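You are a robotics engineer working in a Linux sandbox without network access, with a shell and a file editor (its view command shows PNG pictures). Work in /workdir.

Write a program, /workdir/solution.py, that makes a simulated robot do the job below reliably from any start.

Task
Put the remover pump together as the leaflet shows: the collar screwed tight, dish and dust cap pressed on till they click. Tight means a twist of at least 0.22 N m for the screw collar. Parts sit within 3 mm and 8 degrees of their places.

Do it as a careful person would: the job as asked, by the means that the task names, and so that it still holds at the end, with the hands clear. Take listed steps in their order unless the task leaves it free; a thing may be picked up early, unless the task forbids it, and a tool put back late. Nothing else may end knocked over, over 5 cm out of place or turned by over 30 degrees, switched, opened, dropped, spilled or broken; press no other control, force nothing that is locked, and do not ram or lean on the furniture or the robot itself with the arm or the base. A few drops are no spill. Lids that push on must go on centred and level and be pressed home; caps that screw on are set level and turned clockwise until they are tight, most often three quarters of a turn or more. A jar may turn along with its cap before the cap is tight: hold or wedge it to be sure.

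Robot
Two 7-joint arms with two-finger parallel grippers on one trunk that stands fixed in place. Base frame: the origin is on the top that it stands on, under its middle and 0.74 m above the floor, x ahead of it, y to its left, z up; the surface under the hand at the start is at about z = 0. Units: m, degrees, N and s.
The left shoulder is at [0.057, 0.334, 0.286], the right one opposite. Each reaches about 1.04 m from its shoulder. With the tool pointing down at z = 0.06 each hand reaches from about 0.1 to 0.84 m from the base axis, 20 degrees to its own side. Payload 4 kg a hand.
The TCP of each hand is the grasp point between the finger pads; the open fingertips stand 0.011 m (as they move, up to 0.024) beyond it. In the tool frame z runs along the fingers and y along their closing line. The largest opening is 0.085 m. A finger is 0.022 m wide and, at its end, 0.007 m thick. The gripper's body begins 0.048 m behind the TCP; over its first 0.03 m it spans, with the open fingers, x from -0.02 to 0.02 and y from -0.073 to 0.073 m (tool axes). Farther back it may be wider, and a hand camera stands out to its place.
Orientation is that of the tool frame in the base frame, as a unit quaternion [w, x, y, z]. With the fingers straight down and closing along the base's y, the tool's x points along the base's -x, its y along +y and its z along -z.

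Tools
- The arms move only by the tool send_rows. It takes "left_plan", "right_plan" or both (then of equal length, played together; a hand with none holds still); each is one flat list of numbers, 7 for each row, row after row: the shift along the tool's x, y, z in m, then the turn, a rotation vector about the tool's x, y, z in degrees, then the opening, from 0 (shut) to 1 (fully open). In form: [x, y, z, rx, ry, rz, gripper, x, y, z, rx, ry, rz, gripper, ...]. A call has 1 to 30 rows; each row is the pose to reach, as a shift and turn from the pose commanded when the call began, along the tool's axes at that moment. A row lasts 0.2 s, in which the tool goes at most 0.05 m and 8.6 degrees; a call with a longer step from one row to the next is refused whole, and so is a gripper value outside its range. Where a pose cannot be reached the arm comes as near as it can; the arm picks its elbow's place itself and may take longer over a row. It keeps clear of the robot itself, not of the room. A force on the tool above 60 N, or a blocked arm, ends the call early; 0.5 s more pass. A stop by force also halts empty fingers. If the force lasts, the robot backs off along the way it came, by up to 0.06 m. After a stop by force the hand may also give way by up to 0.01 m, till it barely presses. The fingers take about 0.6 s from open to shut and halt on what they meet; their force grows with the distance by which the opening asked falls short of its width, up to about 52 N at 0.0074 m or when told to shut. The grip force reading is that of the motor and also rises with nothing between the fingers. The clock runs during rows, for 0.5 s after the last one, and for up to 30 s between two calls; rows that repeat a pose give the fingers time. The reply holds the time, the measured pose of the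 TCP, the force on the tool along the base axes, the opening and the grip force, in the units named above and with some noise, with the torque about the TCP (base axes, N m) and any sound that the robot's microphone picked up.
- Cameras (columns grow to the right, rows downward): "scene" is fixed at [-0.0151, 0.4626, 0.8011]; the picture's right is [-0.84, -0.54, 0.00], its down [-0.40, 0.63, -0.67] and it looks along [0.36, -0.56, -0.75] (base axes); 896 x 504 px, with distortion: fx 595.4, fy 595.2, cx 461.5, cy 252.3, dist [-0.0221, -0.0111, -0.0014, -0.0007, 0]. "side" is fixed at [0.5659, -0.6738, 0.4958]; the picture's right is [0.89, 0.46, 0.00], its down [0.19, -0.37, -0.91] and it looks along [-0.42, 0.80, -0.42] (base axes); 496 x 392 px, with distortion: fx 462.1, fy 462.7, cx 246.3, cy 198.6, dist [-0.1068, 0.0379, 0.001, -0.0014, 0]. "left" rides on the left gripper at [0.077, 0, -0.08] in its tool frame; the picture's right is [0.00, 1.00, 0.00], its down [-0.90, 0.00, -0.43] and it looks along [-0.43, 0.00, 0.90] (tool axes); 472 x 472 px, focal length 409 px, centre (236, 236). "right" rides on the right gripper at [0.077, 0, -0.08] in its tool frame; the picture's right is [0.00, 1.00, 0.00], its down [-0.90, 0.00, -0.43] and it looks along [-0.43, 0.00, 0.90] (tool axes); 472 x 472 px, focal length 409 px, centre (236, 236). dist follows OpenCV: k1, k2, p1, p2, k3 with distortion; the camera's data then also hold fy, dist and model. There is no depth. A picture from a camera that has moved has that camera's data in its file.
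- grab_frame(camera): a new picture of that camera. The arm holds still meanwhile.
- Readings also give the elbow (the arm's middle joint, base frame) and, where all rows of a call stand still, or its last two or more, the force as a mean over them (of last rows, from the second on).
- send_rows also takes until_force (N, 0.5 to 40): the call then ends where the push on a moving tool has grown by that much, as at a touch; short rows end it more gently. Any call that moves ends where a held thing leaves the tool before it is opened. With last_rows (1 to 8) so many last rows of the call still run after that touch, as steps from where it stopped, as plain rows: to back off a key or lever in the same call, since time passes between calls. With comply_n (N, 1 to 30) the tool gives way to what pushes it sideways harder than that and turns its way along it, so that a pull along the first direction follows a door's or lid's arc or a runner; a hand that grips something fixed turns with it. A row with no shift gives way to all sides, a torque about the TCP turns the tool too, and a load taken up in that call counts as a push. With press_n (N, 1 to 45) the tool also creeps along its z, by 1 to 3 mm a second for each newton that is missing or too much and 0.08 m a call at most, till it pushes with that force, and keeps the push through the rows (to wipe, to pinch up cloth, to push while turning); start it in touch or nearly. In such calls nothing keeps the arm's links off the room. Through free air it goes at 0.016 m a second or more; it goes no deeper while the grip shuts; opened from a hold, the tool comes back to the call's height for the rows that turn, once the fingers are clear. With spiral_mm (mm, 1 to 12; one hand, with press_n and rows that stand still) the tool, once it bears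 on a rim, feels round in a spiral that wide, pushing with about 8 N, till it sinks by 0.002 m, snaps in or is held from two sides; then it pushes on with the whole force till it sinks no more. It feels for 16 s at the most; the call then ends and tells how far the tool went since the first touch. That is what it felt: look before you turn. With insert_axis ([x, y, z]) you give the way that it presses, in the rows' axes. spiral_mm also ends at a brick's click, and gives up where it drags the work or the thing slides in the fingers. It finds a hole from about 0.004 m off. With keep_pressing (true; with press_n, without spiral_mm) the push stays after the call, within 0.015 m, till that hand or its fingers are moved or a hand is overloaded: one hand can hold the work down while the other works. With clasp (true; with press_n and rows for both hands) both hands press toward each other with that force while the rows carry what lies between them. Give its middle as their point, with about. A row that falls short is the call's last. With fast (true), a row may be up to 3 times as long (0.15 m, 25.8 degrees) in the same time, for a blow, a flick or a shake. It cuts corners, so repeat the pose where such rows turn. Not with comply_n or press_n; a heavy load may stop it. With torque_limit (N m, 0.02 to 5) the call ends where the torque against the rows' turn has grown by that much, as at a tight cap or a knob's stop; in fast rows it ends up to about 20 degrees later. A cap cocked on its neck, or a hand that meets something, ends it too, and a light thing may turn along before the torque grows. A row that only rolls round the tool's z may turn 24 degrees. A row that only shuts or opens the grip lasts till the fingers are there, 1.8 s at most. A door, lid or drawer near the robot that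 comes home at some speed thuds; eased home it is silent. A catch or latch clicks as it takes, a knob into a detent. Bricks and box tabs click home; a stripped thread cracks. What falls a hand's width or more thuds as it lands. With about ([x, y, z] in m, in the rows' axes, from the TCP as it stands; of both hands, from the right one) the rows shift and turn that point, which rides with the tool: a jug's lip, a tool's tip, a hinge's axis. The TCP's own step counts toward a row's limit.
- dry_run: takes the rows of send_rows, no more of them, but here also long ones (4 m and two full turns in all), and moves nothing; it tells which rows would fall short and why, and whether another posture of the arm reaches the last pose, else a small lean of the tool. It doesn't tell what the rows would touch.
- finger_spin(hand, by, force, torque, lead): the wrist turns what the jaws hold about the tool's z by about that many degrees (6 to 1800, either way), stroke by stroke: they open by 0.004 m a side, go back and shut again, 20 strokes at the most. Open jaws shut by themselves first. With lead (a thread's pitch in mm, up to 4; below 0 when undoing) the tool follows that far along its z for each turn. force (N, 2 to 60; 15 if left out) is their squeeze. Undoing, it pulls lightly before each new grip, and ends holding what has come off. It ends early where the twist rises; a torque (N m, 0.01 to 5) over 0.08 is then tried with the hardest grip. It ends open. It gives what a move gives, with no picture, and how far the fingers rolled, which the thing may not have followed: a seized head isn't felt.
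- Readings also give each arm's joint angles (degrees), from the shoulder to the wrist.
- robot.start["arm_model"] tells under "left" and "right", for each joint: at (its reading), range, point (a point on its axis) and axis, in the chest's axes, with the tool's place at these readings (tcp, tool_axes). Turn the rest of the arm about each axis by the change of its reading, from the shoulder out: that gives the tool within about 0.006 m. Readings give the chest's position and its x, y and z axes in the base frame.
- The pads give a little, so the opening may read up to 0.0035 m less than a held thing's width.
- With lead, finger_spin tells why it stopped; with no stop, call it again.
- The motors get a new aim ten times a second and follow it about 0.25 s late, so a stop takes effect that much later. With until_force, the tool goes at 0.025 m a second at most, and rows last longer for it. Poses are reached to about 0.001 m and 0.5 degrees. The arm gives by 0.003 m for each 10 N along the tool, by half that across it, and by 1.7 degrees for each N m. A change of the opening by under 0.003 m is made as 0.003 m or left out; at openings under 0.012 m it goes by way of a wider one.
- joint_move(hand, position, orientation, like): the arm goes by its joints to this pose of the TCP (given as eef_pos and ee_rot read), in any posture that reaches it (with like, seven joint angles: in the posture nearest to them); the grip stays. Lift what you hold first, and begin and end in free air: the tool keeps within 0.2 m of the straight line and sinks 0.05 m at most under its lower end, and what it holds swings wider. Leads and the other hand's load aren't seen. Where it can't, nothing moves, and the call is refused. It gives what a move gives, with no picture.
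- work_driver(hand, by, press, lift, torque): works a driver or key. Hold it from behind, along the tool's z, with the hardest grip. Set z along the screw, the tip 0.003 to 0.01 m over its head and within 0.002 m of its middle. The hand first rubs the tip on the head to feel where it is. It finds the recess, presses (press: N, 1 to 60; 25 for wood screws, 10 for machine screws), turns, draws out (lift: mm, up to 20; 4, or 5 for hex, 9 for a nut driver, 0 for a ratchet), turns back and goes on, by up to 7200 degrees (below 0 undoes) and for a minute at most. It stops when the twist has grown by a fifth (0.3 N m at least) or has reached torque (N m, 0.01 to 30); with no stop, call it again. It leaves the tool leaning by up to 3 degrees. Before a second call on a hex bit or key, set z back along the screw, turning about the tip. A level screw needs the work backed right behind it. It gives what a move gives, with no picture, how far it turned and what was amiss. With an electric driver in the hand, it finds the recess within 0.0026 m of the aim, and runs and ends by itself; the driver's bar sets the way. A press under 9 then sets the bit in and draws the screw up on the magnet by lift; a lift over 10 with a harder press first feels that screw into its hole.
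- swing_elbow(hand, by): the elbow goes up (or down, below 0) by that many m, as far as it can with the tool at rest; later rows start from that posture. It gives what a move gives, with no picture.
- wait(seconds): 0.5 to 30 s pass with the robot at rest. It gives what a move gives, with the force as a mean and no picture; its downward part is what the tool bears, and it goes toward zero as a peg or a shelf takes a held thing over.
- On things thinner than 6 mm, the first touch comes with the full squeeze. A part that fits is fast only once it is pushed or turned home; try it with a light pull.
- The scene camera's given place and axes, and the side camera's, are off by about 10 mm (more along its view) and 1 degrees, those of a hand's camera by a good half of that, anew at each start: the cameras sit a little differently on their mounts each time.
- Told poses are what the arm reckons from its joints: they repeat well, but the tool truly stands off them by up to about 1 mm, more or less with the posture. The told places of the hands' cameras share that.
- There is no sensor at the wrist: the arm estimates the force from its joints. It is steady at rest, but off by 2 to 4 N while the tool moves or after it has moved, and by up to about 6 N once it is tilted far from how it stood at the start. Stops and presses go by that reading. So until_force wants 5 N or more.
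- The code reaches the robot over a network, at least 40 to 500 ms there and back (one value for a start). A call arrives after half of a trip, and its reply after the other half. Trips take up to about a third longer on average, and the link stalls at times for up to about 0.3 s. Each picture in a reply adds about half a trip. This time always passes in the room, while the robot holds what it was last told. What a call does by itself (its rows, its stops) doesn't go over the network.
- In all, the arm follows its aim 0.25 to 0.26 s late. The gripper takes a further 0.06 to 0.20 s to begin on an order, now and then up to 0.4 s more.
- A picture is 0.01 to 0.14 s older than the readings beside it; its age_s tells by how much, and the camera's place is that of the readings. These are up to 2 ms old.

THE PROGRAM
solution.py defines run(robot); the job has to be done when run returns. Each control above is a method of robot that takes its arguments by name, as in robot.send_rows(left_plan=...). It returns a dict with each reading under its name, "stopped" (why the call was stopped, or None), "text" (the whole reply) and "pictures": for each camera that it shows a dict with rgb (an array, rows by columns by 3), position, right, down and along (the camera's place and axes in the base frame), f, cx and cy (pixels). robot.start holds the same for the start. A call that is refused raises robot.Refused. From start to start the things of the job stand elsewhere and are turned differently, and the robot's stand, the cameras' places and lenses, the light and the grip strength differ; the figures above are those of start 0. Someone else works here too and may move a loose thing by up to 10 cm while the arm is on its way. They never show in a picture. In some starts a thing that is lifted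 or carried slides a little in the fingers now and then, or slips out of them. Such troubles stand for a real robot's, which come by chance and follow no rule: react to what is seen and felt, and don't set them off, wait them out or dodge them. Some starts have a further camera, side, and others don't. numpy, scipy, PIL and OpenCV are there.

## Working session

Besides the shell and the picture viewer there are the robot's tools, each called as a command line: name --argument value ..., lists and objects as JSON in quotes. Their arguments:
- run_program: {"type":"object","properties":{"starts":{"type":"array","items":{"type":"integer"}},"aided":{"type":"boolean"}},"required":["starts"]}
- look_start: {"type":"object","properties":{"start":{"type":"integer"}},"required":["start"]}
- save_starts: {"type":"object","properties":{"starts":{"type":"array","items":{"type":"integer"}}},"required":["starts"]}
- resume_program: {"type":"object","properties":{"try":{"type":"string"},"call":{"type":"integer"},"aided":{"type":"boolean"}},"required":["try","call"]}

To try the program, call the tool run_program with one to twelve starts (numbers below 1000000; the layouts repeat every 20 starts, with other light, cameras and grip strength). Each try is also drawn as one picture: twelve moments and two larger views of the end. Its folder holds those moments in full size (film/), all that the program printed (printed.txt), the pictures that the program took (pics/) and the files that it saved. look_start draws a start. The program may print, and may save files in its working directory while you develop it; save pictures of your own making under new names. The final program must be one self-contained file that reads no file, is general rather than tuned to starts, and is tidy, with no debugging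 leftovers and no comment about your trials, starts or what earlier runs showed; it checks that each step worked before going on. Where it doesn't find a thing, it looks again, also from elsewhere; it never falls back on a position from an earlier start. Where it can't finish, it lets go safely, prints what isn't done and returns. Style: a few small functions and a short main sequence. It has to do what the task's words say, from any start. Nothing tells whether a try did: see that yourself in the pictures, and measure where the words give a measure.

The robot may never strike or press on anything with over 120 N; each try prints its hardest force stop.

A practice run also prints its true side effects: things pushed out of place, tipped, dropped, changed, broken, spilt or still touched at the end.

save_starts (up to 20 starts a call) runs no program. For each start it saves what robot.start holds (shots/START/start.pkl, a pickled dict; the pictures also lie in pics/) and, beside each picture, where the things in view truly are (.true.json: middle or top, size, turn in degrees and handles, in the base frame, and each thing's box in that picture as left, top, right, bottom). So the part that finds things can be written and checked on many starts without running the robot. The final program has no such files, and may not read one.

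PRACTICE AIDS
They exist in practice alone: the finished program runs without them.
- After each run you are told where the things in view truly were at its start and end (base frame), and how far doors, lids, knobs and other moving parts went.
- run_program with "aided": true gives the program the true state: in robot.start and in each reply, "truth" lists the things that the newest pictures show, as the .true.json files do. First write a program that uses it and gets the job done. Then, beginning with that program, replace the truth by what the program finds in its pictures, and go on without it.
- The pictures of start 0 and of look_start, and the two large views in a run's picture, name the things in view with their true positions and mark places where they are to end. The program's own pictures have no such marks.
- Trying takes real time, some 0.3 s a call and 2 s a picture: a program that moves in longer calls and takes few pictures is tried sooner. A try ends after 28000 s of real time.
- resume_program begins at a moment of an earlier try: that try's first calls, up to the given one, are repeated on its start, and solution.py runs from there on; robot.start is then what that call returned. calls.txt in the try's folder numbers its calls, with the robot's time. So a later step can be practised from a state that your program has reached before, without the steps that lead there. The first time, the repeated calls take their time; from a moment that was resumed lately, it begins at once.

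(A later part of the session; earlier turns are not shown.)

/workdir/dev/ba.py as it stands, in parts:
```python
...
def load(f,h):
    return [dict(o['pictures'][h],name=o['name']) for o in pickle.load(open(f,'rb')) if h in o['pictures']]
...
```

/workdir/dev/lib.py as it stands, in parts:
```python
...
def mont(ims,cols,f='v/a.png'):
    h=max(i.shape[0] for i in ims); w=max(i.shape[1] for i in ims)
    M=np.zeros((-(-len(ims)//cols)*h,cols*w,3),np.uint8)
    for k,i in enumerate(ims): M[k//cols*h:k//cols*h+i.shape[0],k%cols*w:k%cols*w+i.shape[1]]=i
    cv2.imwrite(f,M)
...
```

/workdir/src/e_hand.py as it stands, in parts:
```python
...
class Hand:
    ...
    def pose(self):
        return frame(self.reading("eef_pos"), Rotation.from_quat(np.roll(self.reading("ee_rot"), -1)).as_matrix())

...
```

```bash
cd /workdir; cat > dev/tr.sh <<'E'
#!/bin/bash
# tr.sh DIR from to : compact trace
awk -v a=$2 -v b=$3 '{ if ($1 ~ /^[0-9]+$/) n=$1; if (n>=a && n<=b) print }' /workdir/runs/$1/trace.txt | grep -v " picture \|every row is in reach" | sed -e 's/ q=\[.*//' -e 's/; the commanded pose.*//' -e "s/the force on the tool changed by as much as was asked/FORCE/" -e 's/ t=[0-9.]*//' -e 's/true_tilt/tt/' -e "s/'until_force'/uf/" | cut -c1-${4:-210}
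E
chmod +x dev/tr.sh; dev/tr.sh 024_start7 50 128
```

```text
50 r p=[313.4 50.0 136.7] F=[2.1 -1.5 -0.6] M=[0.06 0.24 -0.07] w=28.1/0.0  
51 r p=[313.7 50.3 116.5] F=[0.3 0.7 0.9] M=[-0.14 0.02 0.09] w=28.1/0.1 {uf: 5} ["stopped in row 10 (right hand): FORCE
52 r p=[314.0 51.5 115.0] F=[1.0 -4.1 24.6] M=[0.05 0.37 0.05] w=28.8/3.5 {'press_n': 25} 
53 r p=[314.3 52.7 114.8] F=[0.0 -6.4 44.7] M=[-0.2 0.4 0.09] w=29.5/6.8 {'press_n': 45} 
54 r p=[314.5 52.5 115.2] F=[1.6 -3.0 21.4] M=[0.0 0.37 0.05] w=28.8/3.1  
55 r p=[314.5 52.8 115.3] F=[1.8 -2.1 10.6] M=[0.01 0.19 -0.02] w=28.8/3.3  
56 r p=[314.6 52.9 115.5] F=[1.9 -0.2 0.8] M=[-0.02 0.22 0.03] w=28.1/0.0  ['stopped in row 3 (right hand): the held thing left the tool
57 r p=[314.2 51.8 125.5] F=[2.0 1.5 0.2] M=[-0.26 0.25 0.04] w=28.1/0.1  
58 r p=[314.7 52.3 137.9] F=[1.7 -0.9 -1.5] M=[-0.01 0.23 -0.03] w=28.1/0.0  
59 r p=[313.6 51.0 137.4] F=[1.5 -0.6 -1.4] M=[0.09 0.21 0.13] w=49.9/0.0  
61 r p=[254.4 36.8 137.7] F=[2.9 -0.8 -0.9] M=[0.03 0.41 -0.01] w=49.9/0.0  
## sight bottle [313.6, 52.2, 9.9] tilt 0.0 moved [0.6, 1.8, 0.0] agr 0.72  err=[-0.4, -0.8, -0.6] tt=0
## sight seal [313.7, 52.9, 87.6] tilt 1.6 moved [0.7, 2.5, -1.6] agr 0.77  err=[-0.3, -1.2, -0.4] tt=0
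## sight bottle [313.6, 52.2, 9.9] tilt 0.0 moved [0.0, 0.0, 0.0] agr 0.72  err=[-0.4, -0.8, -0.6] tt=0
## sight seal [313.7, 52.9, 87.4] tilt 1.2 moved [0.0, 0.7, -0.5] agr 0.77  err=[-0.3, -1.2, -0.6] tt=0
## best pick 100 right cost 7.7 strain 0.4 span 0.57 [17.0, -1.0, 0.0, -33.0, 59.0] gaps [23, 29, 29, 28, 24, 26, 30, 36, 25, 27, 50] 90 0.1s
64 r p=[404.5 175.9 159.5] F=[1.6 -1.1 0.0] M=[0.15 0.18 0.15] w=31.9/0.0  
65 r p=[404.5 175.9 158.8] F=[1.5 -1.0 0.4] M=[0.07 0.17 0.21] w=31.9/0.0  
## measure barrel [357.7, 253.0, 13.0] tilt 84.9 moved [-1.7, 0.1, -1.8] agr 0.53  err=[-1.6, 0.4, 1.9] tt=85
67 r p=[404.7 202.3 76.8] F=[2.4 0.4 0.5] M=[-0.06 0.32 0.32] w=31.9/0.1 {uf: 9} 
## measure barrel [358.8, 253.7, 11.1] tilt 85.2 moved [1.2, 0.7, -1.9] agr 0.56  err=[-0.5, 0.9, -0.3] tt=85
69 r p=[407.4 215.0 31.8] F=[2.1 -0.6 1.4] M=[-0.02 0.22 0.31] w=31.9/0.1 {uf: 9} 
70 r p=[407.4 215.1 31.7] F=[2.2 -0.5 1.5] M=[-0.02 0.2 0.32] w=20.4/19.5  
## best hand_over 40 right cost 2.1 strain 1.8 span 0.47 [37.0, 22.0, 0.0, -240.0, -115.0] gaps [96, 99, 99, 99, 99, 99, 99, 99, 99, 99, 89] None 0.0s
72 r p=[388.5 99.9 189.3] F=[4.0 0.6 0.0] M=[-0.13 0.5 0.35] w=20.4/19.7  
73 r p=[369.5 -0.0 199.3] F=[3.3 -0.4 -0.2] M=[0.13 0.44 0.33] w=20.4/19.5  
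## best hand_over 192 left cost 0.0 strain 1.2 span 0.32 [-30.0, -18.0, 0.0, 120.0, 11.0] gaps [6, 21, 31, 36, 6, 21, 31, 36, 58, 51, 35] 0 0.2s
75 l p=[326.7 76.0 297.3] F=[-0.5 0.9 -0.9] M=[-0.02 -0.12 0.07] w=31.6/0.1  
## measure barrel [381.3, -19.5, 137.9] tilt 34.3 moved [0.1, 0.5, -0.2] agr 0.64  err=[-0.2, -0.2, -0.1] tt=35
77 l p=[340.0 53.3 261.4] F=[0.9 -0.2 -0.9] M=[-0.01 -0.12 -0.14] w=31.6/0.1 {uf: 9} 
## measure barrel [381.3, -19.6, 137.2] tilt 34.2 moved [0.0, -0.1, -0.6] agr 0.66  err=[-0.1, -0.4, -0.7] tt=35
79 l p=[351.9 30.1 223.4] F=[-0.8 -0.4 -1.3] M=[0.13 -0.33 0.2] w=31.6/0.1 {uf: 9} 
80 l p=[352.0 30.2 223.4] F=[-0.2 0.1 -1.1] M=[0.07 -0.3 0.14] w=20.4/19.6  
81 r p=[369.5 -0.0 199.1] F=[2.9 -0.2 -0.3] M=[0.14 0.4 0.25] w=40.4/0.0  
82 r p=[393.6 -41.9 250.6] F=[2.4 0.5 0.6] M=[-0.06 0.26 0.4] w=40.4/0.2  
83 r p=[300.9 -619.5 340.7] F=[1.0 -0.9 -0.3] M=[0.02 0.18 0.12] w=40.4/0.0  
## best line_up 24 left cost 0.0 strain 0.0 span 0.44 [-0.0, -0.0, 0.0, 120.0, 23.0] gaps [99, 99, 99, 99, 99, 99, 99, 99, 99, 99, 99] None 0.0s
85 l p=[314.6 51.7 203.4] F=[-1.0 -0.6 -1.4] M=[0.12 -0.14 -0.08] w=20.4/19.6  
## sight bottle [313.3, 53.6, 9.9] tilt 0.0 moved [-0.3, 1.4, 0.0] agr 0.75  err=[-0.7, 0.6, -0.6] tt=0
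## sight barrel [314.3, 51.9, 99.6] tilt 0.3 moved [0.2, -0.4, -0.1] agr 0.50  err=[0.3, 0.2, -0.8] tt=1
87 l p=[313.7 52.2 203.8] F=[0.0 -0.3 -0.5] M=[0.03 0.03 -0.09] w=20.4/19.4  
## sight bottle [312.4, 54.4, 9.9] tilt 0.0 moved [-0.9, 0.8, -0.0] agr 0.76  err=[-1.6, 1.4, -0.6] tt=0
## sight barrel [312.7, 53.2, 99.9] tilt 0.3 moved [-0.5, 0.4, -0.2] agr 0.50  err=[-0.1, 0.2, -0.5] tt=0
89 l p=[313.7 53.9 203.6] F=[-0.7 -0.2 -0.4] M=[0.03 -0.31 -0.03] w=20.4/19.5  
## sight bottle [313.3, 53.9, 9.9] tilt 0.0 moved [0.9, -0.5, 0.0] agr 0.76  err=[-0.7, 0.9, -0.6] tt=0
## sight barrel [313.4, 54.2, 99.6] tilt 0.4 moved [0.3, -0.2, -0.1] agr 0.52  err=[-0.5, 0.5, -0.8] tt=1
91 l p=[312.9 53.0 203.3] F=[-1.3 -0.1 -1.4] M=[0.01 -0.23 -0.14] w=20.4/18.9  
92 l p=[313.5 53.0 154.5] F=[-0.1 -0.5 -1.6] M=[0.08 -0.14 0.06] w=20.4/19.4 {uf: 5} 
93 l p=[313.1 52.8 120.8] F=[0.7 0.5 0.4] M=[-0.05 0.12 0.0] w=20.4/19.6 {uf: 5} ["stopped in row 16 (left hand): FORCE
94 l p=[313.1 52.8 120.7] F=[1.0 0.7 0.1] M=[-0.06 0.15 0.0] w=32.4/0.0  
95 l p=[313.2 52.5 146.9] F=[2.6 0.6 1.3] M=[-0.01 0.44 -0.01] w=32.4/0.0  
96 l p=[313.8 53.9 147.7] F=[2.0 0.2 0.7] M=[-0.1 0.17 -0.21] w=50.4/0.0  
98 l p=[283.1 106.7 147.1] F=[-1.3 -0.9 -1.0] M=[0.07 -0.44 -0.01] w=50.4/0.0  
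## sight bottle [313.5, 53.0, 10.0] tilt 0.0 moved [0.1, -0.9, 0.1] agr 0.73  err=[-0.5, -0.0, -0.5] tt=0
## sight barrel [313.3, 54.3, 16.7] tilt 0.6 moved [-0.0, 0.4, -0.2] agr 0.76  err=[0.1, -0.1, -0.7] tt=0
## best pick 430 left cost 1.4 strain 0.2 span 0.43 [1.0, 12.0, 0.0, 174.0, 59.0] gaps [17, 23, 23, 17, 18, 23, 23, 18, 19, 41, 25] 0 0.5s
101 l p=[388.5 133.1 179.0] F=[-0.2 -0.2 0.0] M=[-0.05 0.0 -0.03] w=25.6/0.2  
## measure spring [356.1, 136.6, 10.0] tilt 0.0 moved [-0.3, 0.5, 0.0] agr 0.40  err=[0.1, 0.6, 0.0] tt=0
103 l p=[368.7 136.2 95.4] F=[0.3 0.2 0.7] M=[-0.14 0.15 0.11] w=25.6/0.0 {uf: 9} 
## measure spring [356.3, 136.4, 10.0] tilt 0.0 moved [0.2, -0.2, -0.0] agr 0.49  err=[0.3, 0.4, 0.0] tt=0
105 l p=[360.5 136.3 51.8] F=[1.0 0.7 -0.1] M=[-0.06 0.11 -0.02] w=25.6/0.1 {uf: 9} 
106 l p=[360.5 136.1 51.7] F=[0.6 0.7 0.0] M=[-0.06 0.09 -0.02] w=13.7/20.4  
## best line_up 24 left cost 0.0 strain 0.0 span 0.47 [1.0, 12.0, 0.0, 174.0, 71.0] gaps [99, 99, 99, 99, 84, 91, 96, 99, 99, 99, 99] None 0.0s
108 l p=[317.2 52.2 153.4] F=[0.4 -0.1 -0.6] M=[-0.11 0.07 0.06] w=13.7/20.0  
## sight bottle [313.2, 54.0, 10.0] tilt 0.0 moved [-0.3, 1.0, -0.0] agr 0.68  err=[-0.8, 1.0, -0.5] tt=0
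## sight spring [312.8, 53.0, 111.2] tilt 1.2 moved [-0.2, 0.5, -0.5] agr 0.50  err=[0.1, -0.1, -0.8] tt=1
110 l p=[316.5 53.0 154.3] F=[0.8 0.6 0.0] M=[-0.2 -0.01 0.09] w=13.7/20.0  
## sight bottle [313.0, 53.8, 10.0] tilt 0.0 moved [-0.3, -0.2, -0.0] agr 0.66  err=[-1.0, 0.8, -0.5] tt=0
## sight spring [312.7, 53.6, 112.0] tilt 0.1 moved [-0.3, 0.1, 0.0] agr 0.48  err=[-0.3, -0.4, -1.0] tt=1
112 l p=[316.6 53.0 154.3] F=[0.7 0.5 0.0] M=[-0.19 -0.02 0.08] w=13.7/19.6  
113 l p=[316.8 52.9 129.4] F=[0.9 1.1 1.0] M=[-0.17 0.1 0.1] w=13.7/20.0 {uf: 5} 
114 l p=[316.6 53.1 130.3] F=[0.9 0.7 1.1] M=[-0.16 0.02 0.01] w=25.6/0.1  
115 l p=[316.7 53.1 164.4] F=[0.5 0.9 0.6] M=[0.06 0.1 0.05] w=25.6/0.0  
116 l p=[313.4 53.6 165.6] F=[0.8 1.4 -0.5] M=[-0.15 0.16 -0.17] w=50.4/0.0  
118 l p=[252.5 59.0 164.4] F=[2.2 2.6 0.9] M=[-0.21 0.25 -0.12] w=50.4/0.1  
## sight bottle [313.3, 52.7, 10.0] tilt 0.0 moved [0.3, -1.1, 0.0] agr 0.80  err=[-0.7, -0.3, -0.5] tt=0
## sight spring [314.0, 52.5, 91.0] tilt 3.0 moved [1.1, -1.3, -2.4] agr 0.48  err=[0.8, -0.6, 25.0] tt=0
## sight bottle [313.3, 52.7, 10.0] tilt 0.0 moved [0.0, 0.0, 0.0] agr 0.80  err=[-0.7, -0.3, -0.5] tt=0
## sight spring [312.7, 52.2, 66.1] tilt 1.9 moved [-0.6, -0.5, 0.1] agr 0.63  err=[-0.9, -1.0, 0.1] tt=0
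120 dry_run right hand would fall short: row 4, 5 (row 4: the arm would meet the other arm; short by 0.115 m and 0.0 degrees; no clear posture reaches the last pose from here; it does with the tool turned by [1
121 dry_run right hand would fall short: row 4, 5 (row 4: the arm would meet the other arm; short by 0.143 m and 21.0 degrees; no clear posture reaches the last pose from here; it does with the tool turned by [
## best pick 424 left cost 0.0 strain 1.1 span 0.32 [0.0, 0.0, 0.0, 129.0, 39.0] gaps [18, 28, 41, 47, 34, 35, 29, 24, 31, 26, 18] 0 0.5s
123 l p=[235.0 79.0 184.5] F=[0.2 -0.6 -0.6] M=[0.04 -0.09 0.08] w=19.6/0.1  
## measure plunger [234.2, 79.1, 9.9] tilt 0.0 moved [-0.7, -0.2, 0.0] agr 0.54  err=[-0.8, 0.1, -0.1] tt=0
125 l p=[234.5 79.9 98.6] F=[-0.1 0.6 1.3] M=[-0.19 -0.09 0.14] w=19.6/0.0 {uf: 9} 
## measure plunger [234.6, 79.0, 9.9] tilt 0.0 moved [0.3, -0.1, -0.0] agr 0.60  err=[-0.4, 0.0, -0.1] tt=0
127 l p=[234.2 78.6 54.0] F=[1.1 -0.2 -0.2] M=[0.09 0.11 0.0] w=19.6/0.0 {uf: 9} 
128 l p=[234.3 78.6 54.0] F=[1.3 -0.2 -0.1] M=[0.1 0.12 0.02] w=7.9/33.7  
```

```bash
cd /workdir && dev/tr.sh 024_start7 129 270 190
```

```text
## best line_up 24 left cost 0.0 strain 0.0 span 0.42 [-0.0, -0.0, 0.0, 129.0, 31.0] gaps [93, 99, 99, 99, 85, 95, 99, 99, 99, 99, 99] None 0.0s
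130 l p=[313.0 53.0 156.1] F=[1.0 0.2 -1.0] M=[0.13 -0.01 0.1] w=7.9/33.8  
## sight bottle [313.3, 53.4, 10.0] tilt 0.0 moved [-0.0, 0.7, -0.0] agr 0.66  err=[-0.7, 0.4, -0.5] tt=0
## sight plunger [313.1, 53.4, 112.0] tilt 0.6 moved [0.3, 0.4, -0.1] agr 0.38  err=[0.1, 0.3, -0.0] tt=1
132 l p=[313.0 53.1 155.9] F=[1.4 0.8 -0.7] M=[-0.14 0.14 0.1] w=7.9/33.5  
133 l p=[312.8 53.5 138.1] F=[0.1 0.8 1.0] M=[-0.01 -0.09 -0.02] w=7.9/34.1 {uf: 5} ["stopped in row 10 (left hand): FORCE
134 l p=[312.8 53.4 138.0] F=[0.3 0.4 0.3] M=[-0.02 -0.12 -0.03] w=19.6/0.1  
135 l p=[312.8 53.3 170.4] F=[-1.9 1.1 -0.5] M=[-0.2 -0.4 -0.18] w=19.6/0.1  
136 l p=[313.7 53.9 170.3] F=[-0.8 0.6 -0.2] M=[-0.16 -0.27 -0.11] w=49.6/0.1  
138 l p=[275.8 100.2 170.9] F=[0.9 1.5 -0.4] M=[-0.14 -0.07 0.05] w=49.6/0.1  
## sight bottle [313.4, 53.0, 10.1] tilt 0.0 moved [0.1, -0.4, 0.0] agr 0.77  err=[-0.6, -0.0, -0.4] tt=0
## sight plunger [313.1, 53.2, 94.4] tilt 0.7 moved [-0.2, -0.2, 0.4] agr 0.59  err=[0.2, 0.1, 0.4] tt=0
## best pick 432 left cost 0.0 strain 0.0 span 0.47 [0.0, 0.0, 0.0, 122.0, 28.0] gaps [34, 49, 60, 47, 18, 36, 51, 44, 49, 25, 72] 0 0.5s
141 l p=[353.3 -29.7 169.1] F=[0.5 0.7 0.4] M=[-0.25 0.14 0.04] w=58.8/0.0  
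## measure collar [352.3, -27.7, 10.0] tilt 0.0 moved [-0.4, 1.3, 0.0] agr 0.74  err=[-0.7, 1.3, 0.4] tt=0
143 l p=[352.5 -28.4 83.8] F=[-0.4 -0.1 -1.4] M=[0.13 -0.2 0.01] w=58.8/0.0 {uf: 9} 
## measure collar [353.1, -28.4, 10.0] tilt 0.0 moved [0.8, -0.7, -0.0] agr 0.69  err=[0.1, 0.6, 0.4] tt=0
145 l p=[352.8 -28.5 39.1] F=[1.7 0.5 -0.3] M=[-0.17 0.13 0.13] w=58.8/0.0 {uf: 9} 
146 l p=[353.3 -28.2 39.2] F=[0.3 0.2 0.8] M=[-0.04 -0.06 0.2] w=46.8/31.7  
## best line_up 24 left cost 0.0 strain 0.0 span 0.42 [0.0, 0.0, 0.0, 122.0, 25.0] gaps [99, 99, 99, 99, 86, 99, 99, 99, 99, 99, 99] None 0.0s
148 l p=[313.0 53.3 163.8] F=[0.4 1.3 2.6] M=[-0.18 -0.05 0.01] w=46.8/31.6  
## sight bottle [313.5, 53.4, 10.1] tilt 0.0 moved [0.0, 0.5, -0.0] agr 0.64  err=[-0.5, 0.4, -0.4] tt=0
## sight collar [313.5, 53.1, 134.4] tilt 0.7 moved [0.5, -0.1, -0.2] agr 0.60  err=[0.3, 0.2, -0.2] tt=0
150 l p=[313.0 53.3 163.9] F=[0.5 0.5 2.1] M=[-0.18 0.0 -0.04] w=46.8/31.3  
151 l p=[313.3 53.4 114.8] F=[0.0 0.6 2.5] M=[0.02 -0.01 -0.05] w=46.4/31.5 {uf: 5} 
152 l p=[313.3 53.4 114.9] F=[0.0 0.2 0.5] M=[0.04 -0.01 -0.09] w=46.4/31.5 {uf: 5} ["stopped in row 2 (left hand): FORCE
153 l p=[313.3 53.4 114.8] F=[0.2 -0.3 -0.2] M=[0.02 -0.06 -0.09] w=58.8/0.0  
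154 l p=[313.3 53.5 165.5] F=[0.1 1.0 2.6] M=[-0.21 -0.03 -0.19] w=58.8/0.1  
155 l p=[313.4 53.3 165.0] F=[0.4 1.6 1.9] M=[-0.37 0.12 -0.24] w=58.8/0.1  
157 l p=[281.4 104.6 165.9] F=[1.5 -0.1 0.4] M=[0.05 0.16 0.13] w=58.8/0.2  
## sight bottle [313.1, 53.6, 10.1] tilt 0.0 moved [-0.3, 0.2, 0.0] agr 0.58  err=[0.1, 0.6, -0.4] tt=0
## sight collar [313.3, 53.2, 85.6] tilt 0.7 moved [-0.1, -0.2, 0.0] agr 0.74  err=[0.2, 0.4, -0.0] tt=0
## sight bottle [313.1, 53.6, 10.2] tilt 0.0 moved [-0.0, 0.0, 0.0] agr 0.57  err=[0.1, 0.6, -0.3] tt=0
## sight collar [313.2, 53.5, 84.9] tilt 0.5 moved [0.1, -0.1, 8.2] agr 0.73  err=[0.1, 0.6, -0.7] tt=0
159 l p=[313.7 54.3 130.8] F=[-1.1 -0.2 0.3] M=[0.02 -0.14 0.02] w=61.6/0.1  
160 l p=[313.2 53.8 131.0] F=[1.3 0.2 1.3] M=[-0.11 0.07 -0.07] w=61.6/0.1  
## sight bottle [313.3, 53.4, 10.2] tilt 0.0 moved [0.2, -0.2, 0.0] agr 0.42  err=[0.3, 0.4, -0.3] tt=0
## sight collar [313.5, 53.7, 84.9] tilt 0.7 moved [0.4, 0.1, -0.7] agr 0.64  err=[0.4, 0.6, -0.7] tt=0
162 l p=[313.5 54.1 129.7] F=[1.9 0.1 1.0] M=[-0.06 0.08 0.0] w=61.6/0.0  
163 l p=[313.7 54.2 129.7] F=[2.0 -1.5 1.0] M=[0.07 0.16 -0.14] w=41.5/39.8  
164 l p=[314.0 53.9 129.4] F=[0.9 0.7 19.9] M=[0.1 0.25 -0.2] w=41.5/39.7 {'press_n': 20} 
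165 l p=[314.1 52.7 127.1] F=[-3.3 0.8 21.0] M=[-0.12 -0.02 -0.02] w=41.5/39.8 {'press_n': 20} 
166 l p=[313.9 52.5 127.2] F=[-1.4 0.3 7.9] M=[-0.12 -0.15 -0.02] w=41.5/40.0  
167 l p=[313.5 53.2 127.3] F=[-0.8 -0.7 0.7] M=[-0.19 -0.18 -0.05] w=41.5/39.3  
168 l p=[313.5 53.2 127.2] F=[-1.0 0.0 0.6] M=[-0.1 -0.18 -0.04] w=62.4/0.1  
169 l p=[313.5 53.2 126.0] F=[-0.2 0.5 0.2] M=[-0.14 -0.03 -0.04] w=62.4/0.1  
170 l p=[313.6 53.2 126.2] F=[0.7 -0.8 0.9] M=[0.2 -0.01 0.08] w=62.4/0.1  
## sight bottle [313.7, 53.5, 10.2] tilt 0.0 moved [0.4, 0.0, 0.0] agr 0.43  err=[-0.3, -0.5, -0.3] tt=0
## sight collar [313.9, 53.7, 82.8] tilt 0.6 moved [0.6, 0.3, 0.0] agr 0.64  err=[-0.2, -0.4, -0.8] tt=0
172 l p=[313.5 53.2 126.4] F=[0.7 -0.8 1.1] M=[0.2 0.01 0.08] w=62.4/0.1  
173 l p=[313.5 53.1 127.0] F=[0.3 -0.7 4.1] M=[0.21 -0.1 0.01] w=40.8/36.5  
174 l p=[313.8 53.4 126.9] F=[-0.8 -1.5 18.0] M=[0.29 -0.06 0.06] w=40.8/36.7 {'press_n': 20} 
175 l p=[314.6 52.8 124.4] F=[1.5 1.2 20.4] M=[0.02 0.29 -0.02] w=40.8/36.3 {'press_n': 20} 
176 l p=[314.7 52.6 124.5] F=[1.7 0.7 8.5] M=[-0.08 0.16 -0.04] w=40.8/37.2  
177 l p=[314.1 53.2 124.6] F=[1.5 -0.3 1.6] M=[-0.03 0.04 -0.07] w=40.8/36.0  
178 l p=[313.9 53.1 124.9] F=[1.1 0.4 1.1] M=[-0.14 0.12 -0.05] w=61.6/0.0  
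179 l p=[313.9 53.1 124.9] F=[1.1 0.4 1.3] M=[-0.14 0.12 -0.04] w=61.6/0.0  
180 l p=[313.5 52.8 125.2] F=[-0.8 0.3 -0.4] M=[0.09 -0.03 0.02] w=61.6/0.1  
## sight bottle [313.1, 53.7, 10.2] tilt 0.0 moved [-0.5, 0.2, 0.0] agr 0.42  err=[-0.9, -0.3, -0.3] tt=0
## sight collar [313.4, 53.9, 80.8] tilt 0.5 moved [-0.3, 0.4, 0.0] agr 0.66  err=[-0.7, -0.2, -0.8] tt=0
182 l p=[312.8 53.7 125.2] F=[-0.5 -0.1 -0.6] M=[0.06 -0.02 -0.01] w=61.6/0.1  
183 l p=[312.8 53.6 125.3] F=[-0.6 -0.3 1.0] M=[-0.07 -0.01 0.04] w=41.5/40.2  
184 l p=[313.7 53.5 124.8] F=[-2.0 0.4 20.0] M=[0.11 0.19 -0.04] w=41.5/39.4 {'press_n': 20} 
185 l p=[314.2 52.9 122.7] F=[1.8 0.6 19.6] M=[0.04 0.24 0.14] w=41.5/39.7 {'press_n': 20} 
186 l p=[314.2 52.8 122.8] F=[2.7 -0.1 6.7] M=[-0.09 0.17 0.14] w=41.5/40.1  
187 l p=[314.1 52.8 122.9] F=[3.2 -0.7 3.4] M=[-0.16 0.16 0.14] w=41.5/39.7  
188 l p=[313.7 53.3 121.6] F=[0.6 0.6 0.0] M=[-0.06 -0.04 -0.03] w=62.4/0.0  
189 l p=[313.0 54.3 122.8] F=[0.5 -0.8 -0.5] M=[0.09 -0.08 -0.09] w=62.4/0.0  
190 l p=[312.8 53.6 122.1] F=[1.5 0.1 -0.5] M=[-0.11 0.15 0.04] w=62.4/0.0  
## sight bottle [313.8, 53.0, 10.3] tilt 0.0 moved [0.7, -0.7, 0.0] agr 0.42  err=[-0.2, -0.0, -0.2] tt=0
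## sight collar [314.1, 53.3, 78.8] tilt 0.5 moved [1.0, -0.3, 0.1] agr 0.63  err=[-0.0, 0.3, -0.8] tt=0
192 l p=[313.7 53.2 123.1] F=[0.8 0.0 -1.1] M=[-0.03 0.04 0.04] w=62.4/0.1  
193 l p=[313.7 53.2 123.1] F=[1.3 -0.2 -0.8] M=[0.0 0.14 -0.02] w=42.0/39.8  
194 l p=[314.2 53.2 122.7] F=[-0.5 -0.8 19.5] M=[0.11 0.19 0.02] w=42.0/40.0 {'press_n': 20} 
195 l p=[314.4 52.9 121.1] F=[1.0 -0.7 19.0] M=[0.34 -0.04 0.04] w=42.0/40.4 {'press_n': 20} 
196 l p=[314.5 52.8 121.2] F=[1.8 -1.7 5.2] M=[0.26 0.06 0.07] w=42.0/39.9  
197 l p=[314.1 52.8 121.3] F=[2.8 -2.5 2.7] M=[0.23 -0.04 0.06] w=42.0/39.8  
198 l p=[313.5 53.6 120.2] F=[1.3 -1.2 -0.5] M=[0.2 -0.01 0.05] w=61.6/0.1  
199 l p=[313.4 53.4 121.1] F=[1.5 -1.4 -0.3] M=[0.28 0.02 0.05] w=61.6/0.0  
200 l p=[313.3 53.2 120.6] F=[-1.0 0.9 -0.4] M=[-0.11 -0.09 -0.03] w=61.6/0.0  
## sight bottle [313.8, 53.0, 10.3] tilt 0.0 moved [0.1, 0.0, 0.0] agr 0.42  err=[-0.2, 0.0, -0.2] tt=0
## sight collar [314.1, 53.2, 77.2] tilt 0.6 moved [0.3, 0.2, -0.1] agr 0.62  err=[-0.0, 0.1, -0.4] tt=0
202 l p=[313.2 52.9 120.8] F=[-0.9 0.7 -0.1] M=[-0.09 -0.04 0.0] w=61.6/0.0  
203 l p=[313.3 52.8 121.3] F=[-0.3 -0.1 1.3] M=[-0.02 0.1 0.17] w=42.0/39.7  
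204 l p=[314.1 53.5 120.6] F=[-4.6 -0.4 44.3] M=[0.27 0.18 0.18] w=42.0/39.8 {'press_n': 44} 
205 l p=[314.9 53.2 120.2] F=[-2.5 1.1 43.2] M=[0.09 0.28 -0.06] w=42.0/40.0 {'press_n': 44 'torque_limit': 0.45} 
206 l p=[315.4 53.3 119.9] F=[-4.4 1.3 45.9] M=[-0.06 0.1 -0.03] w=42.0/40.0 {'press_n': 44 'torque_limit': 0.45} 
207 l p=[315.6 53.1 119.8] F=[-2.1 1.2 44.5] M=[0.34 -0.1 -0.05] w=42.0/40.0 {'press_n': 44 'torque_limit': 0.45} 
208 l p=[315.8 52.8 119.5] F=[-2.5 2.0 45.1] M=[0.11 0.05 -0.05] w=42.0/39.6 {'press_n': 44 'torque_limit': 0.45} 
209 l p=[315.9 52.8 119.1] F=[-2.9 1.3 43.0] M=[0.22 0.17 -0.06] w=42.0/40.3 {'press_n': 44 'torque_limit': 0.45} 
210 l p=[315.9 52.6 119.3] F=[0.0 0.4 3.0] M=[-0.01 0.29 0.06] w=42.0/39.5 {'press_n': 44 'torque_limit': 0.45} ['stopped in row 7 (left hand): the torque grew by the amount asked
211 l p=[316.3 52.4 119.1] F=[-3.6 2.7 44.6] M=[0.24 0.62 0.11] w=42.0/39.7 {'press_n': 44} 
212 l p=[316.5 51.9 119.4] F=[0.7 0.3 3.8] M=[-0.08 0.13 -0.09] w=42.0/40.2 {'press_n': 44 'torque_limit': 0.45} ['stopped in row 2 (left hand): the torque grew by the amount asked
213 l p=[316.5 51.9 119.4] F=[1.1 0.8 2.0] M=[-0.14 0.13 -0.19] w=61.9/0.1  
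214 l p=[317.3 52.5 165.4] F=[-1.8 -2.0 0.1] M=[0.4 -0.39 -0.01] w=61.9/0.1  
215 l p=[313.5 53.3 164.6] F=[-0.6 -0.1 1.1] M=[0.21 -0.19 -0.02] w=61.9/0.1  
217 l p=[351.4 100.7 164.9] F=[-0.3 1.0 -0.1] M=[-0.29 -0.12 -0.02] w=61.9/0.0  
## sight bottle [316.1, 51.6, 10.3] tilt 0.0 moved [2.2, -1.4, -0.0] agr 0.58  err=[0.1, -0.4, -0.2] tt=0
## sight collar [315.7, 51.5, 76.1] tilt 0.8 moved [1.8, -1.5, -1.1] agr 0.71  err=[-0.1, -0.5, -0.5] tt=0
## sight bottle [316.1, 51.6, 10.3] tilt 0.0 moved [0.0, -0.0, -0.0] agr 0.58  err=[0.1, -0.4, -0.2] tt=0
## sight collar [315.9, 51.4, 76.0] tilt 0.5 moved [-0.2, -0.2, -0.7] agr 0.71  err=[-0.0, -0.6, -0.6] tt=0
## best pick 426 left cost 1.4 strain 0.0 span 0.39 [10.0, -7.0, 0.0, 53.0, -23.0] gaps [25, 31, 42, 49, 30, 32, 32, 28, 37, 18, 74] 0 0.6s
220 l p=[220.5 0.8 164.4] F=[0.3 0.1 0.7] M=[0.06 0.03 0.05] w=50.8/0.1  
## measure dish [239.9, 25.0, 10.1] tilt 0.0 moved [0.5, -0.6, 0.0] agr 0.76  err=[-0.1, -0.0, -0.4] tt=0
222 l p=[231.9 14.2 81.1] F=[-0.6 -0.6 0.5] M=[-0.06 -0.17 0.11] w=50.8/0.0 {uf: 9} 
## measure dish [239.9, 24.9, 10.1] tilt 0.0 moved [-0.0, -0.0, -0.0] agr 0.78  err=[-0.1, -0.1, -0.4] tt=0
224 l p=[238.1 22.0 36.4] F=[-0.9 0.3 0.4] M=[-0.15 -0.14 0.01] w=50.8/0.1 {uf: 9} 
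225 l p=[237.9 22.1 36.6] F=[-1.0 0.2 0.2] M=[-0.11 -0.13 0.04] w=38.9/35.5  
## best line_up 24 left cost 0.0 strain 0.0 span 0.44 [10.0, -7.0, 0.0, 53.0, -34.0] gaps [86, 99, 99, 99, 99, 99, 99, 99, 99, 99, 99] None 0.0s
227 l p=[315.0 49.9 160.8] F=[0.8 2.0 1.7] M=[-0.41 0.09 0.06] w=38.9/35.3  
## sight bottle [315.9, 51.7, 10.3] tilt 0.0 moved [-0.2, 0.1, 0.0] agr 0.53  err=[-0.1, -0.3, -0.2] tt=0
## sight dish [316.9, 52.6, 133.9] tilt 0.4 moved [-0.0, -0.1, -0.3] agr 0.65  err=[-0.2, -0.5, -0.6] tt=0
229 l p=[313.8 49.1 162.1] F=[0.5 2.1 0.9] M=[-0.3 0.01 -0.11] w=38.9/34.6  
230 l p=[315.1 49.3 145.7] F=[0.0 0.5 2.0] M=[0.0 -0.04 0.11] w=38.9/35.4 {uf: 5} ["stopped in row 9 (left hand): FORCE
231 l p=[315.6 50.1 139.3] F=[-2.3 0.1 20.1] M=[0.07 -0.2 -0.08] w=38.9/35.8 {'press_n': 24} ['heard: snap']
232 l p=[315.5 50.3 139.6] F=[-1.3 -1.0 7.2] M=[0.01 -0.22 -0.08] w=38.9/34.7  
233 l p=[316.1 51.1 139.9] F=[-1.4 -0.9 2.5] M=[0.08 -0.28 -0.11] w=38.9/34.6  
234 l p=[316.1 51.1 139.8] F=[-1.1 -0.5 1.2] M=[0.11 -0.31 -0.1] w=50.8/0.1  
235 l p=[316.1 51.4 176.0] F=[-1.2 0.7 0.1] M=[-0.01 -0.25 -0.24] w=50.8/0.0  
236 l p=[315.4 51.2 175.6] F=[0.1 -2.2 -0.2] M=[0.29 -0.1 -0.04] w=50.8/0.1  
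238 l p=[351.0 100.3 175.2] F=[0.5 0.0 0.6] M=[-0.02 -0.26 -0.03] w=50.8/0.0  
## sight bottle [317.0, 51.6, 10.3] tilt 0.0 moved [1.0, -0.0, 0.0] agr 0.64  err=[-0.0, -0.4, -0.2] tt=0
## sight dish [316.4, 51.6, 118.7] tilt 0.3 moved [0.5, -0.1, -1.1] agr 0.75  err=[0.4, -0.4, 1.2] tt=0
## sight bottle [317.0, 51.6, 10.4] tilt 0.0 moved [-0.0, -0.0, 0.0] agr 0.64  err=[-0.0, -0.4, -0.1] tt=0
## sight dish [316.5, 51.6, 118.6] tilt 0.2 moved [-0.5, -0.1, 0.7] agr 0.75  err=[0.5, -0.4, 1.1] tt=0
## best pick 410 left cost 0.0 strain 0.0 span 0.55 [0.0, 0.0, 0.0, 56.0, -22.0] gaps [38, 54, 68, 72, 29, 47, 63, 71, 96, 99, 99] 0 0.3s
241 l p=[270.0 -162.1 183.8] F=[-1.0 -1.9 0.2] M=[0.31 -0.23 0.01] w=60.7/0.1  
## measure cap [271.6, -162.6, 9.9] tilt 0.0 moved [1.4, 0.0, -0.0] agr 0.66  err=[0.6, 0.4, -0.1] tt=0
243 l p=[270.2 -163.6 98.4] F=[-0.4 0.0 1.0] M=[0.15 -0.09 -0.02] w=60.7/0.0 {uf: 9} 
## measure cap [271.2, -162.9, 9.9] tilt 0.0 moved [-0.4, -0.3, -0.1] agr 0.64  err=[0.2, 0.1, -0.1] tt=0
245 l p=[271.1 -163.4 53.0] F=[-0.7 0.7 2.4] M=[-0.1 -0.17 0.17] w=60.7/0.1 {uf: 9} 
246 l p=[271.1 -163.6 53.4] F=[-2.3 -0.1 4.5] M=[-0.1 -0.17 0.19] w=48.0/30.9  
## best line_up 24 left cost 0.0 strain 0.0 span 0.44 [0.0, 0.0, 0.0, 56.0, -42.0] gaps [99, 99, 99, 99, 99, 99, 99, 99, 99, 99, 99] None 0.0s
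248 l p=[317.1 51.0 185.6] F=[1.3 0.5 -1.1] M=[-0.05 0.13 0.06] w=48.0/31.6  
## sight bottle [316.4, 51.8, 10.4] tilt 0.0 moved [-0.6, 0.2, 0.0] agr 0.59  err=[-0.6, -0.2, -0.1] tt=0
## sight cap [317.2, 51.5, 141.2] tilt 0.2 moved [-0.3, -0.1, -0.9] agr 0.51  err=[0.2, 0.4, -0.8] tt=0
250 l p=[316.0 51.9 185.1] F=[1.0 0.8 -1.1] M=[-0.12 -0.07 0.11] w=48.0/31.3  
251 l p=[316.2 51.9 146.6] F=[0.5 -0.5 0.6] M=[-0.02 -0.05 0.05] w=48.0/30.7 {uf: 5} ["stopped in row 18 (left hand): FORCE
252 l p=[316.4 51.9 186.7] F=[-0.7 1.8 -1.0] M=[-0.38 0.02 -0.24] w=48.0/31.4  
## PRINT cap: the cap did not go in
## best line_up 24 left cost 0.0 strain 0.0 span 0.44 [-0.0, -0.0, 0.0, 56.0, -42.0] gaps [99, 99, 99, 99, 99, 99, 99, 99, 99, 99, 99] None 0.0s
254 l p=[316.6 51.4 186.4] F=[-0.2 -1.0 0.3] M=[0.08 -0.09 -0.04] w=48.0/31.3  
## sight bottle [316.6, 51.5, 10.4] tilt 0.0 moved [0.2, -0.3, 0.0] agr 0.59  err=[-0.4, -0.5, -0.1] tt=0
## sight cap [317.0, 51.7, 142.3] tilt 0.3 moved [0.4, -0.2, 0.3] agr 0.52  err=[0.1, -0.3, -0.7] tt=0
256 l p=[316.8 51.3 186.0] F=[-0.1 -0.9 0.3] M=[0.07 -0.08 -0.04] w=48.0/31.3  
257 l p=[316.1 51.4 142.3] F=[-0.1 0.8 1.5] M=[-0.09 0.06 0.12] w=48.0/31.0 {uf: 5} ["stopped in row 20 (left hand): FORCE
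258 l p=[316.3 50.8 138.5] F=[-1.5 2.3 22.5] M=[0.14 0.12 0.09] w=48.0/32.1 {'press_n': 24} ['heard: snap']
259 l p=[316.2 50.5 138.5] F=[0.1 1.2 7.2] M=[0.03 -0.03 0.1] w=48.0/31.6  
260 l p=[316.2 50.3 138.7] F=[0.4 1.2 2.6] M=[-0.09 -0.03 0.1] w=48.0/31.3  
261 l p=[316.3 51.2 137.8] F=[0.7 0.0 0.3] M=[0.05 -0.03 -0.02] w=60.0/0.2  
262 l p=[316.4 52.1 178.5] F=[-0.7 -0.7 0.1] M=[0.11 -0.09 -0.15] w=60.0/0.0  
263 l p=[316.7 51.7 177.7] F=[0.0 -0.5 -0.1] M=[-0.01 -0.05 -0.21] w=60.0/0.1  
265 l p=[349.8 101.1 177.7] F=[0.4 -2.4 -0.6] M=[0.26 -0.13 0.03] w=60.0/0.1  
## sight bottle [316.8, 51.1, 10.4] tilt 0.0 moved [0.3, -0.4, -0.0] agr 0.61  err=[-0.2, 0.1, -0.1] tt=0
## sight cap [316.8, 51.0, 97.2] tilt 0.3 moved [0.2, -0.5, -2.2] agr 0.60  err=[-0.3, -0.0, 0.2] tt=0
## sight bottle [316.8, 51.1, 10.4] tilt 0.0 moved [0.0, -0.0, -0.0] agr 0.61  err=[-0.2, 0.1, -0.1] tt=0
## sight cap [316.8, 51.0, 97.1] tilt 0.4 moved [-0.0, -0.1, -0.3] agr 0.60  err=[-0.3, -0.0, 0.1] tt=0
267 l p=[299.4 619.1 342.0] F=[1.2 -0.6 1.6] M=[-0.07 -0.01 -0.05] w=60.0/0.1  
## PRINT The pump is assembled.
```

```bash
cd /workdir && dev/tr.sh 024_start22 255 275 170 | grep -v "sight bottle"; echo; dev/tr.sh 024_start0 126 129 230 | head -5; dev/tr.sh 024_start0 243 253 190; grep -h "torque grew\|press_n': 44" runs/024_start0/trace.txt runs/024_start22/trace.txt | cut -c1-175 | sed -e 's/ t=[0-9.]*//' -e "s/{'press_n': 44 'torque_limit': 0.45}//"
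```

```text
255 l p=[334.3 -158.7 53.5] F=[-0.6 0.0 1.2] M=[0.11 -0.06 -0.01] w=47.6/24.7  
## best line_up 24 left cost 0.0 strain 0.0 span 0.49 [0.0, 0.0, 0.0, 121.0, 22.0] gaps [99, 99, 99, 99, 99, 99, 99, 99, 99, 99, 99] None 0.0s
257 l p=[365.2 12.1 185.6] F=[0.1 0.0 0.8] M=[0.25 0.15 0.03] w=47.6/25.0  
## sight cap [365.0, 12.4, 142.5] tilt 0.1 moved [-0.2, -0.1, 0.3] agr 0.55  err=[1.0, 0.5, 0.5] tt=0
259 l p=[364.9 11.6 185.5] F=[0.2 -0.3 0.7] M=[0.3 0.17 0.03] w=47.6/24.7  
260 l p=[364.8 11.3 147.1] F=[0.0 0.1 0.1] M=[0.15 0.11 -0.06] w=47.6/24.9 {uf: 5} ["stopped in row 18 (left hand): FORCE
261 l p=[365.1 11.3 185.9] F=[-0.1 0.2 -0.3] M=[0.13 0.09 0.01] w=47.6/24.8  
## PRINT cap: the cap did not go in
## best line_up 24 left cost 0.0 strain 0.0 span 0.49 [0.0, -0.0, 0.0, 121.0, 23.0] gaps [99, 99, 99, 99, 99, 99, 99, 99, 99, 99, 99] None 0.0s
263 l p=[365.8 11.5 185.0] F=[1.4 -1.3 -0.1] M=[0.31 0.27 0.19] w=47.6/24.9  
## sight cap [365.3, 11.6, 141.8] tilt 0.1 moved [-0.3, -0.3, -0.1] agr 0.55  err=[0.3, 0.6, 0.8] tt=0
265 l p=[365.4 11.2 185.0] F=[1.7 -1.0 -0.4] M=[0.26 0.33 0.23] w=47.6/24.9  
266 l p=[365.6 11.4 142.3] F=[0.3 1.1 2.0] M=[-0.05 0.13 0.18] w=47.6/25.3 {uf: 5} ["stopped in row 20 (left hand): FORCE
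267 l p=[366.1 11.1 135.8] F=[-1.1 0.8 22.9] M=[-0.06 0.26 0.02] w=47.2/23.1 {'press_n': 24} 
268 l p=[366.0 10.9 136.0] F=[0.8 0.8 10.5] M=[-0.07 0.24 0.03] w=47.2/22.8  
269 l p=[365.8 10.8 136.2] F=[0.5 1.0 4.3] M=[-0.1 0.18 0.0] w=47.2/22.6  
270 l p=[365.7 10.5 135.2] F=[0.7 0.8 1.4] M=[-0.03 0.24 0.07] w=59.7/0.1  
271 l p=[365.5 11.1 179.1] F=[-0.5 -0.6 -0.8] M=[0.18 0.18 -0.23] w=59.7/0.1  
272 l p=[364.8 11.7 178.6] F=[-0.3 0.1 -0.1] M=[0.11 0.11 -0.17] w=59.7/0.1  
274 l p=[332.9 63.0 178.6] F=[1.0 -0.8 0.9] M=[0.32 0.16 0.11] w=59.7/0.0  
## sight cap [365.4, 11.7, 99.5] tilt 0.2 moved [0.8, 0.1, -0.4] agr 0.69  err=[0.5, 0.8, 0.5] tt=0
## sight cap [365.4, 11.8, 99.5] tilt 0.2 moved [0.2, -0.1, 1.6] agr 0.69  err=[0.5, 0.8, 0.5] tt=0

126 dry_run right hand would fall short: row 4, 5, 6 (row 4: the arm would meet the other arm; short by 0.166 m and 17.0 degrees; another posture of the arm reaches the last pose)
127 dry_run right hand would fall short: row 4, 5, 6 (row 4: the arm would meet the other arm; short by 0.072 m and 13.0 degrees; another posture of the arm reaches the last pose)
128 dry_run right hand would fall short: row 4, 5, 6 (row 4: the arm would meet the other arm; short by 0.046 m and 9.0 degrees; another posture of the arm reaches the last pose)
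129 dry_run right hand would fall short: row 3, 4, 5, 6 (row 3: the arm would meet the other arm; short by 0.008 m and 1.0 degrees; another posture of the arm reaches the last pose)
## PRINT plunger: no hand can reach there
## sight bottle [330.1, 6.3, 10.9] tilt 0.0 moved [-0.1, 4.2, 0.0] agr 0.57  err=[0.1, 0.3, 0.4] tt=0
## sight collar [330.4, 6.3, 76.8] tilt 0.5 moved [0.2, 4.3, -1.1] agr 0.70  err=[0.3, 0.3, 0.2] tt=0
## sight bottle [330.1, 6.3, 10.9] tilt 0.0 moved [-0.0, 0.0, 0.0] agr 0.56  err=[0.1, 0.3, 0.4] tt=0
## sight collar [330.3, 6.5, 76.8] tilt 0.6 moved [0.2, 0.2, -0.6] agr 0.70  err=[0.2, 0.4, 0.2] tt=0
## best pick 428 right cost 1.4 strain 0.5 span 0.38 [-2.0, -12.0, 0.0, -12.0, 64.0] gaps [33, 37, 36, 33, 42, 44, 49, 42, 32, 20, 81] 0 0.7s
245 r p=[226.1 6.0 169.8] F=[-0.1 0.2 0.0] M=[0.07 0.13 0.11] w=51.4/0.0  
246 r p=[226.2 5.9 164.5] F=[0.4 1.3 -0.2] M=[-0.12 0.11 0.14] w=51.4/0.1  
## measure dish [256.5, 0.5, 10.0] tilt 0.0 moved [0.5, 0.6, 0.0] agr 0.73  err=[-0.5, 0.5, -0.5] tt=0
248 r p=[243.9 3.0 81.0] F=[0.1 0.2 0.4] M=[-0.05 0.03 0.17] w=51.4/0.0 {uf: 9} 
## measure dish [256.5, 0.5, 10.0] tilt 0.0 moved [-0.0, 0.0, 0.0] agr 0.37  err=[10.5, 59.5, -0.5] tt=0
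250 r p=[253.4 0.9 36.9] F=[1.6 -0.6 0.4] M=[0.06 0.3 0.19] w=51.4/0.1 {uf: 9} 
251 r p=[253.3 0.9 37.1] F=[1.6 -0.4 0.3] M=[0.03 0.29 0.18] w=30.7/0.0  
252 r p=[253.3 0.9 37.0] F=[1.6 -0.4 0.3] M=[0.02 0.3 0.18] w=51.4/0.0  
253 r p=[224.9 7.1 164.8] F=[-0.3 0.6 -0.5] M=[-0.03 -0.08 -0.01] w=51.4/0.0  
## PRINT dish: the fingers missed the dish
229 r p=[329.5 3.4 120.9] F=[-0.9 -1.9 44.7] M=[-0.2 0.03 -0.09] w=40.7/51.8 {'press_n': 44}  q=[8 70 -93 104 70 88 97]
230 r p=[329.5 3.7 120.6] F=[0.7 -2.2 43.4] M=[-0.32 0.11 0.0] w=40.7/51.4   q=[8 66 -89 104 68 83 70]
231 r p=[329.4 3.8 120.2] F=[0.2 -2.2 43.1] M=[-0.47 0.27 0.12] w=40.7/51.8   q=[8 62 -84 104 64 78 42]
232 r p=[329.5 4.1 120.0] F=[-0.1 -2.3 44.8] M=[-0.3 0.36 0.1] w=40.7/51.5   q=[8 57 -78 104 60 73 16]
233 r p=[329.2 4.2 119.7] F=[0.0 -1.4 43.9] M=[-0.25 0.21 0.1] w=40.7/51.8   q=[9 52 -72 104 55 67 -10]
234 r p=[329.5 5.1 119.4] F=[-1.4 -2.8 44.5] M=[-0.08 0.13 0.13] w=40.7/52.0   q=[12 48 -65 104 50 62 -35]
235 r p=[329.7 5.2 119.6] F=[1.2 -0.5 0.9] M=[-0.02 0.18 0.02] w=40.7/52.0  ['stopped in row 7 (right hand): the torque grew by the
236 r p=[329.9 5.6 119.6] F=[0.1 -6.0 41.9] M=[-0.07 0.47 0.03] w=40.7/51.7 {'press_n': 44}  q=[15 42 -56 105 44 56 -59]
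237 r p=[329.7 5.8 119.8] F=[-0.1 -1.4 1.4] M=[0.03 -0.01 -0.04] w=40.7/52.5  ['stopped in row 2 (right hand): the torque grew by t
204 l p=[361.6 12.2 120.7] F=[-4.3 -0.7 46.0] M=[0.15 0.16 0.1] w=42.1/40.8 {'press_n': 44}  q=[92 63 91 105 -64 84 -30]
205 l p=[361.8 12.3 120.4] F=[-3.7 0.9 45.1] M=[0.25 0.17 0.13] w=42.1/40.8   q=[92 59 86 105 -61 78 -3]
206 l p=[362.6 12.7 120.1] F=[-3.3 2.0 45.4] M=[0.44 0.17 0.14] w=42.1/40.4   q=[91 54 80 106 -57 72 23]
207 l p=[362.9 12.8 119.9] F=[-1.8 2.5 42.3] M=[-0.07 0.17 0.25] w=42.1/40.9   q=[89 49 73 106 -52 66 49]
208 l p=[362.7 12.6 120.1] F=[-0.5 -0.2 1.8] M=[0.0 0.18 0.08] w=42.1/40.5  ['stopped in row 3 (left hand): the torque grew by the 
209 l p=[363.3 12.6 119.8] F=[-7.5 2.9 43.9] M=[0.13 0.19 0.14] w=42.1/41.4 {'press_n': 44}  q=[88 47 70 106 -51 64 54]
210 l p=[364.1 13.2 120.1] F=[-0.6 -1.2 2.8] M=[0.33 0.15 0.11] w=42.1/40.4  ['stopped in row 2 (left hand): the torque grew by the
```

```bash
cd /workdir && python3 - <<'E'
exec(open('dev/lib.py').read())
ims=[]
L=pickle.load(open('runs/024_start0/log.pkl','rb'))
for o in L:
    if o['name'] in('247','249'): ims.append(o['pictures']['right']['rgb'][...,::-1])
L=pickle.load(open('runs/024_start7/log.pkl','rb'))
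for o in L:
    if o['name'] in('237',): 
        im=o['pictures']['left']['rgb'][...,::-1]; ims.append(cv2.resize(im[200:436,118:354],None,fx=2,fy=2,interpolation=cv2.INTER_CUBIC))
mont(ims,3)
E
```

```text
(no output)
```

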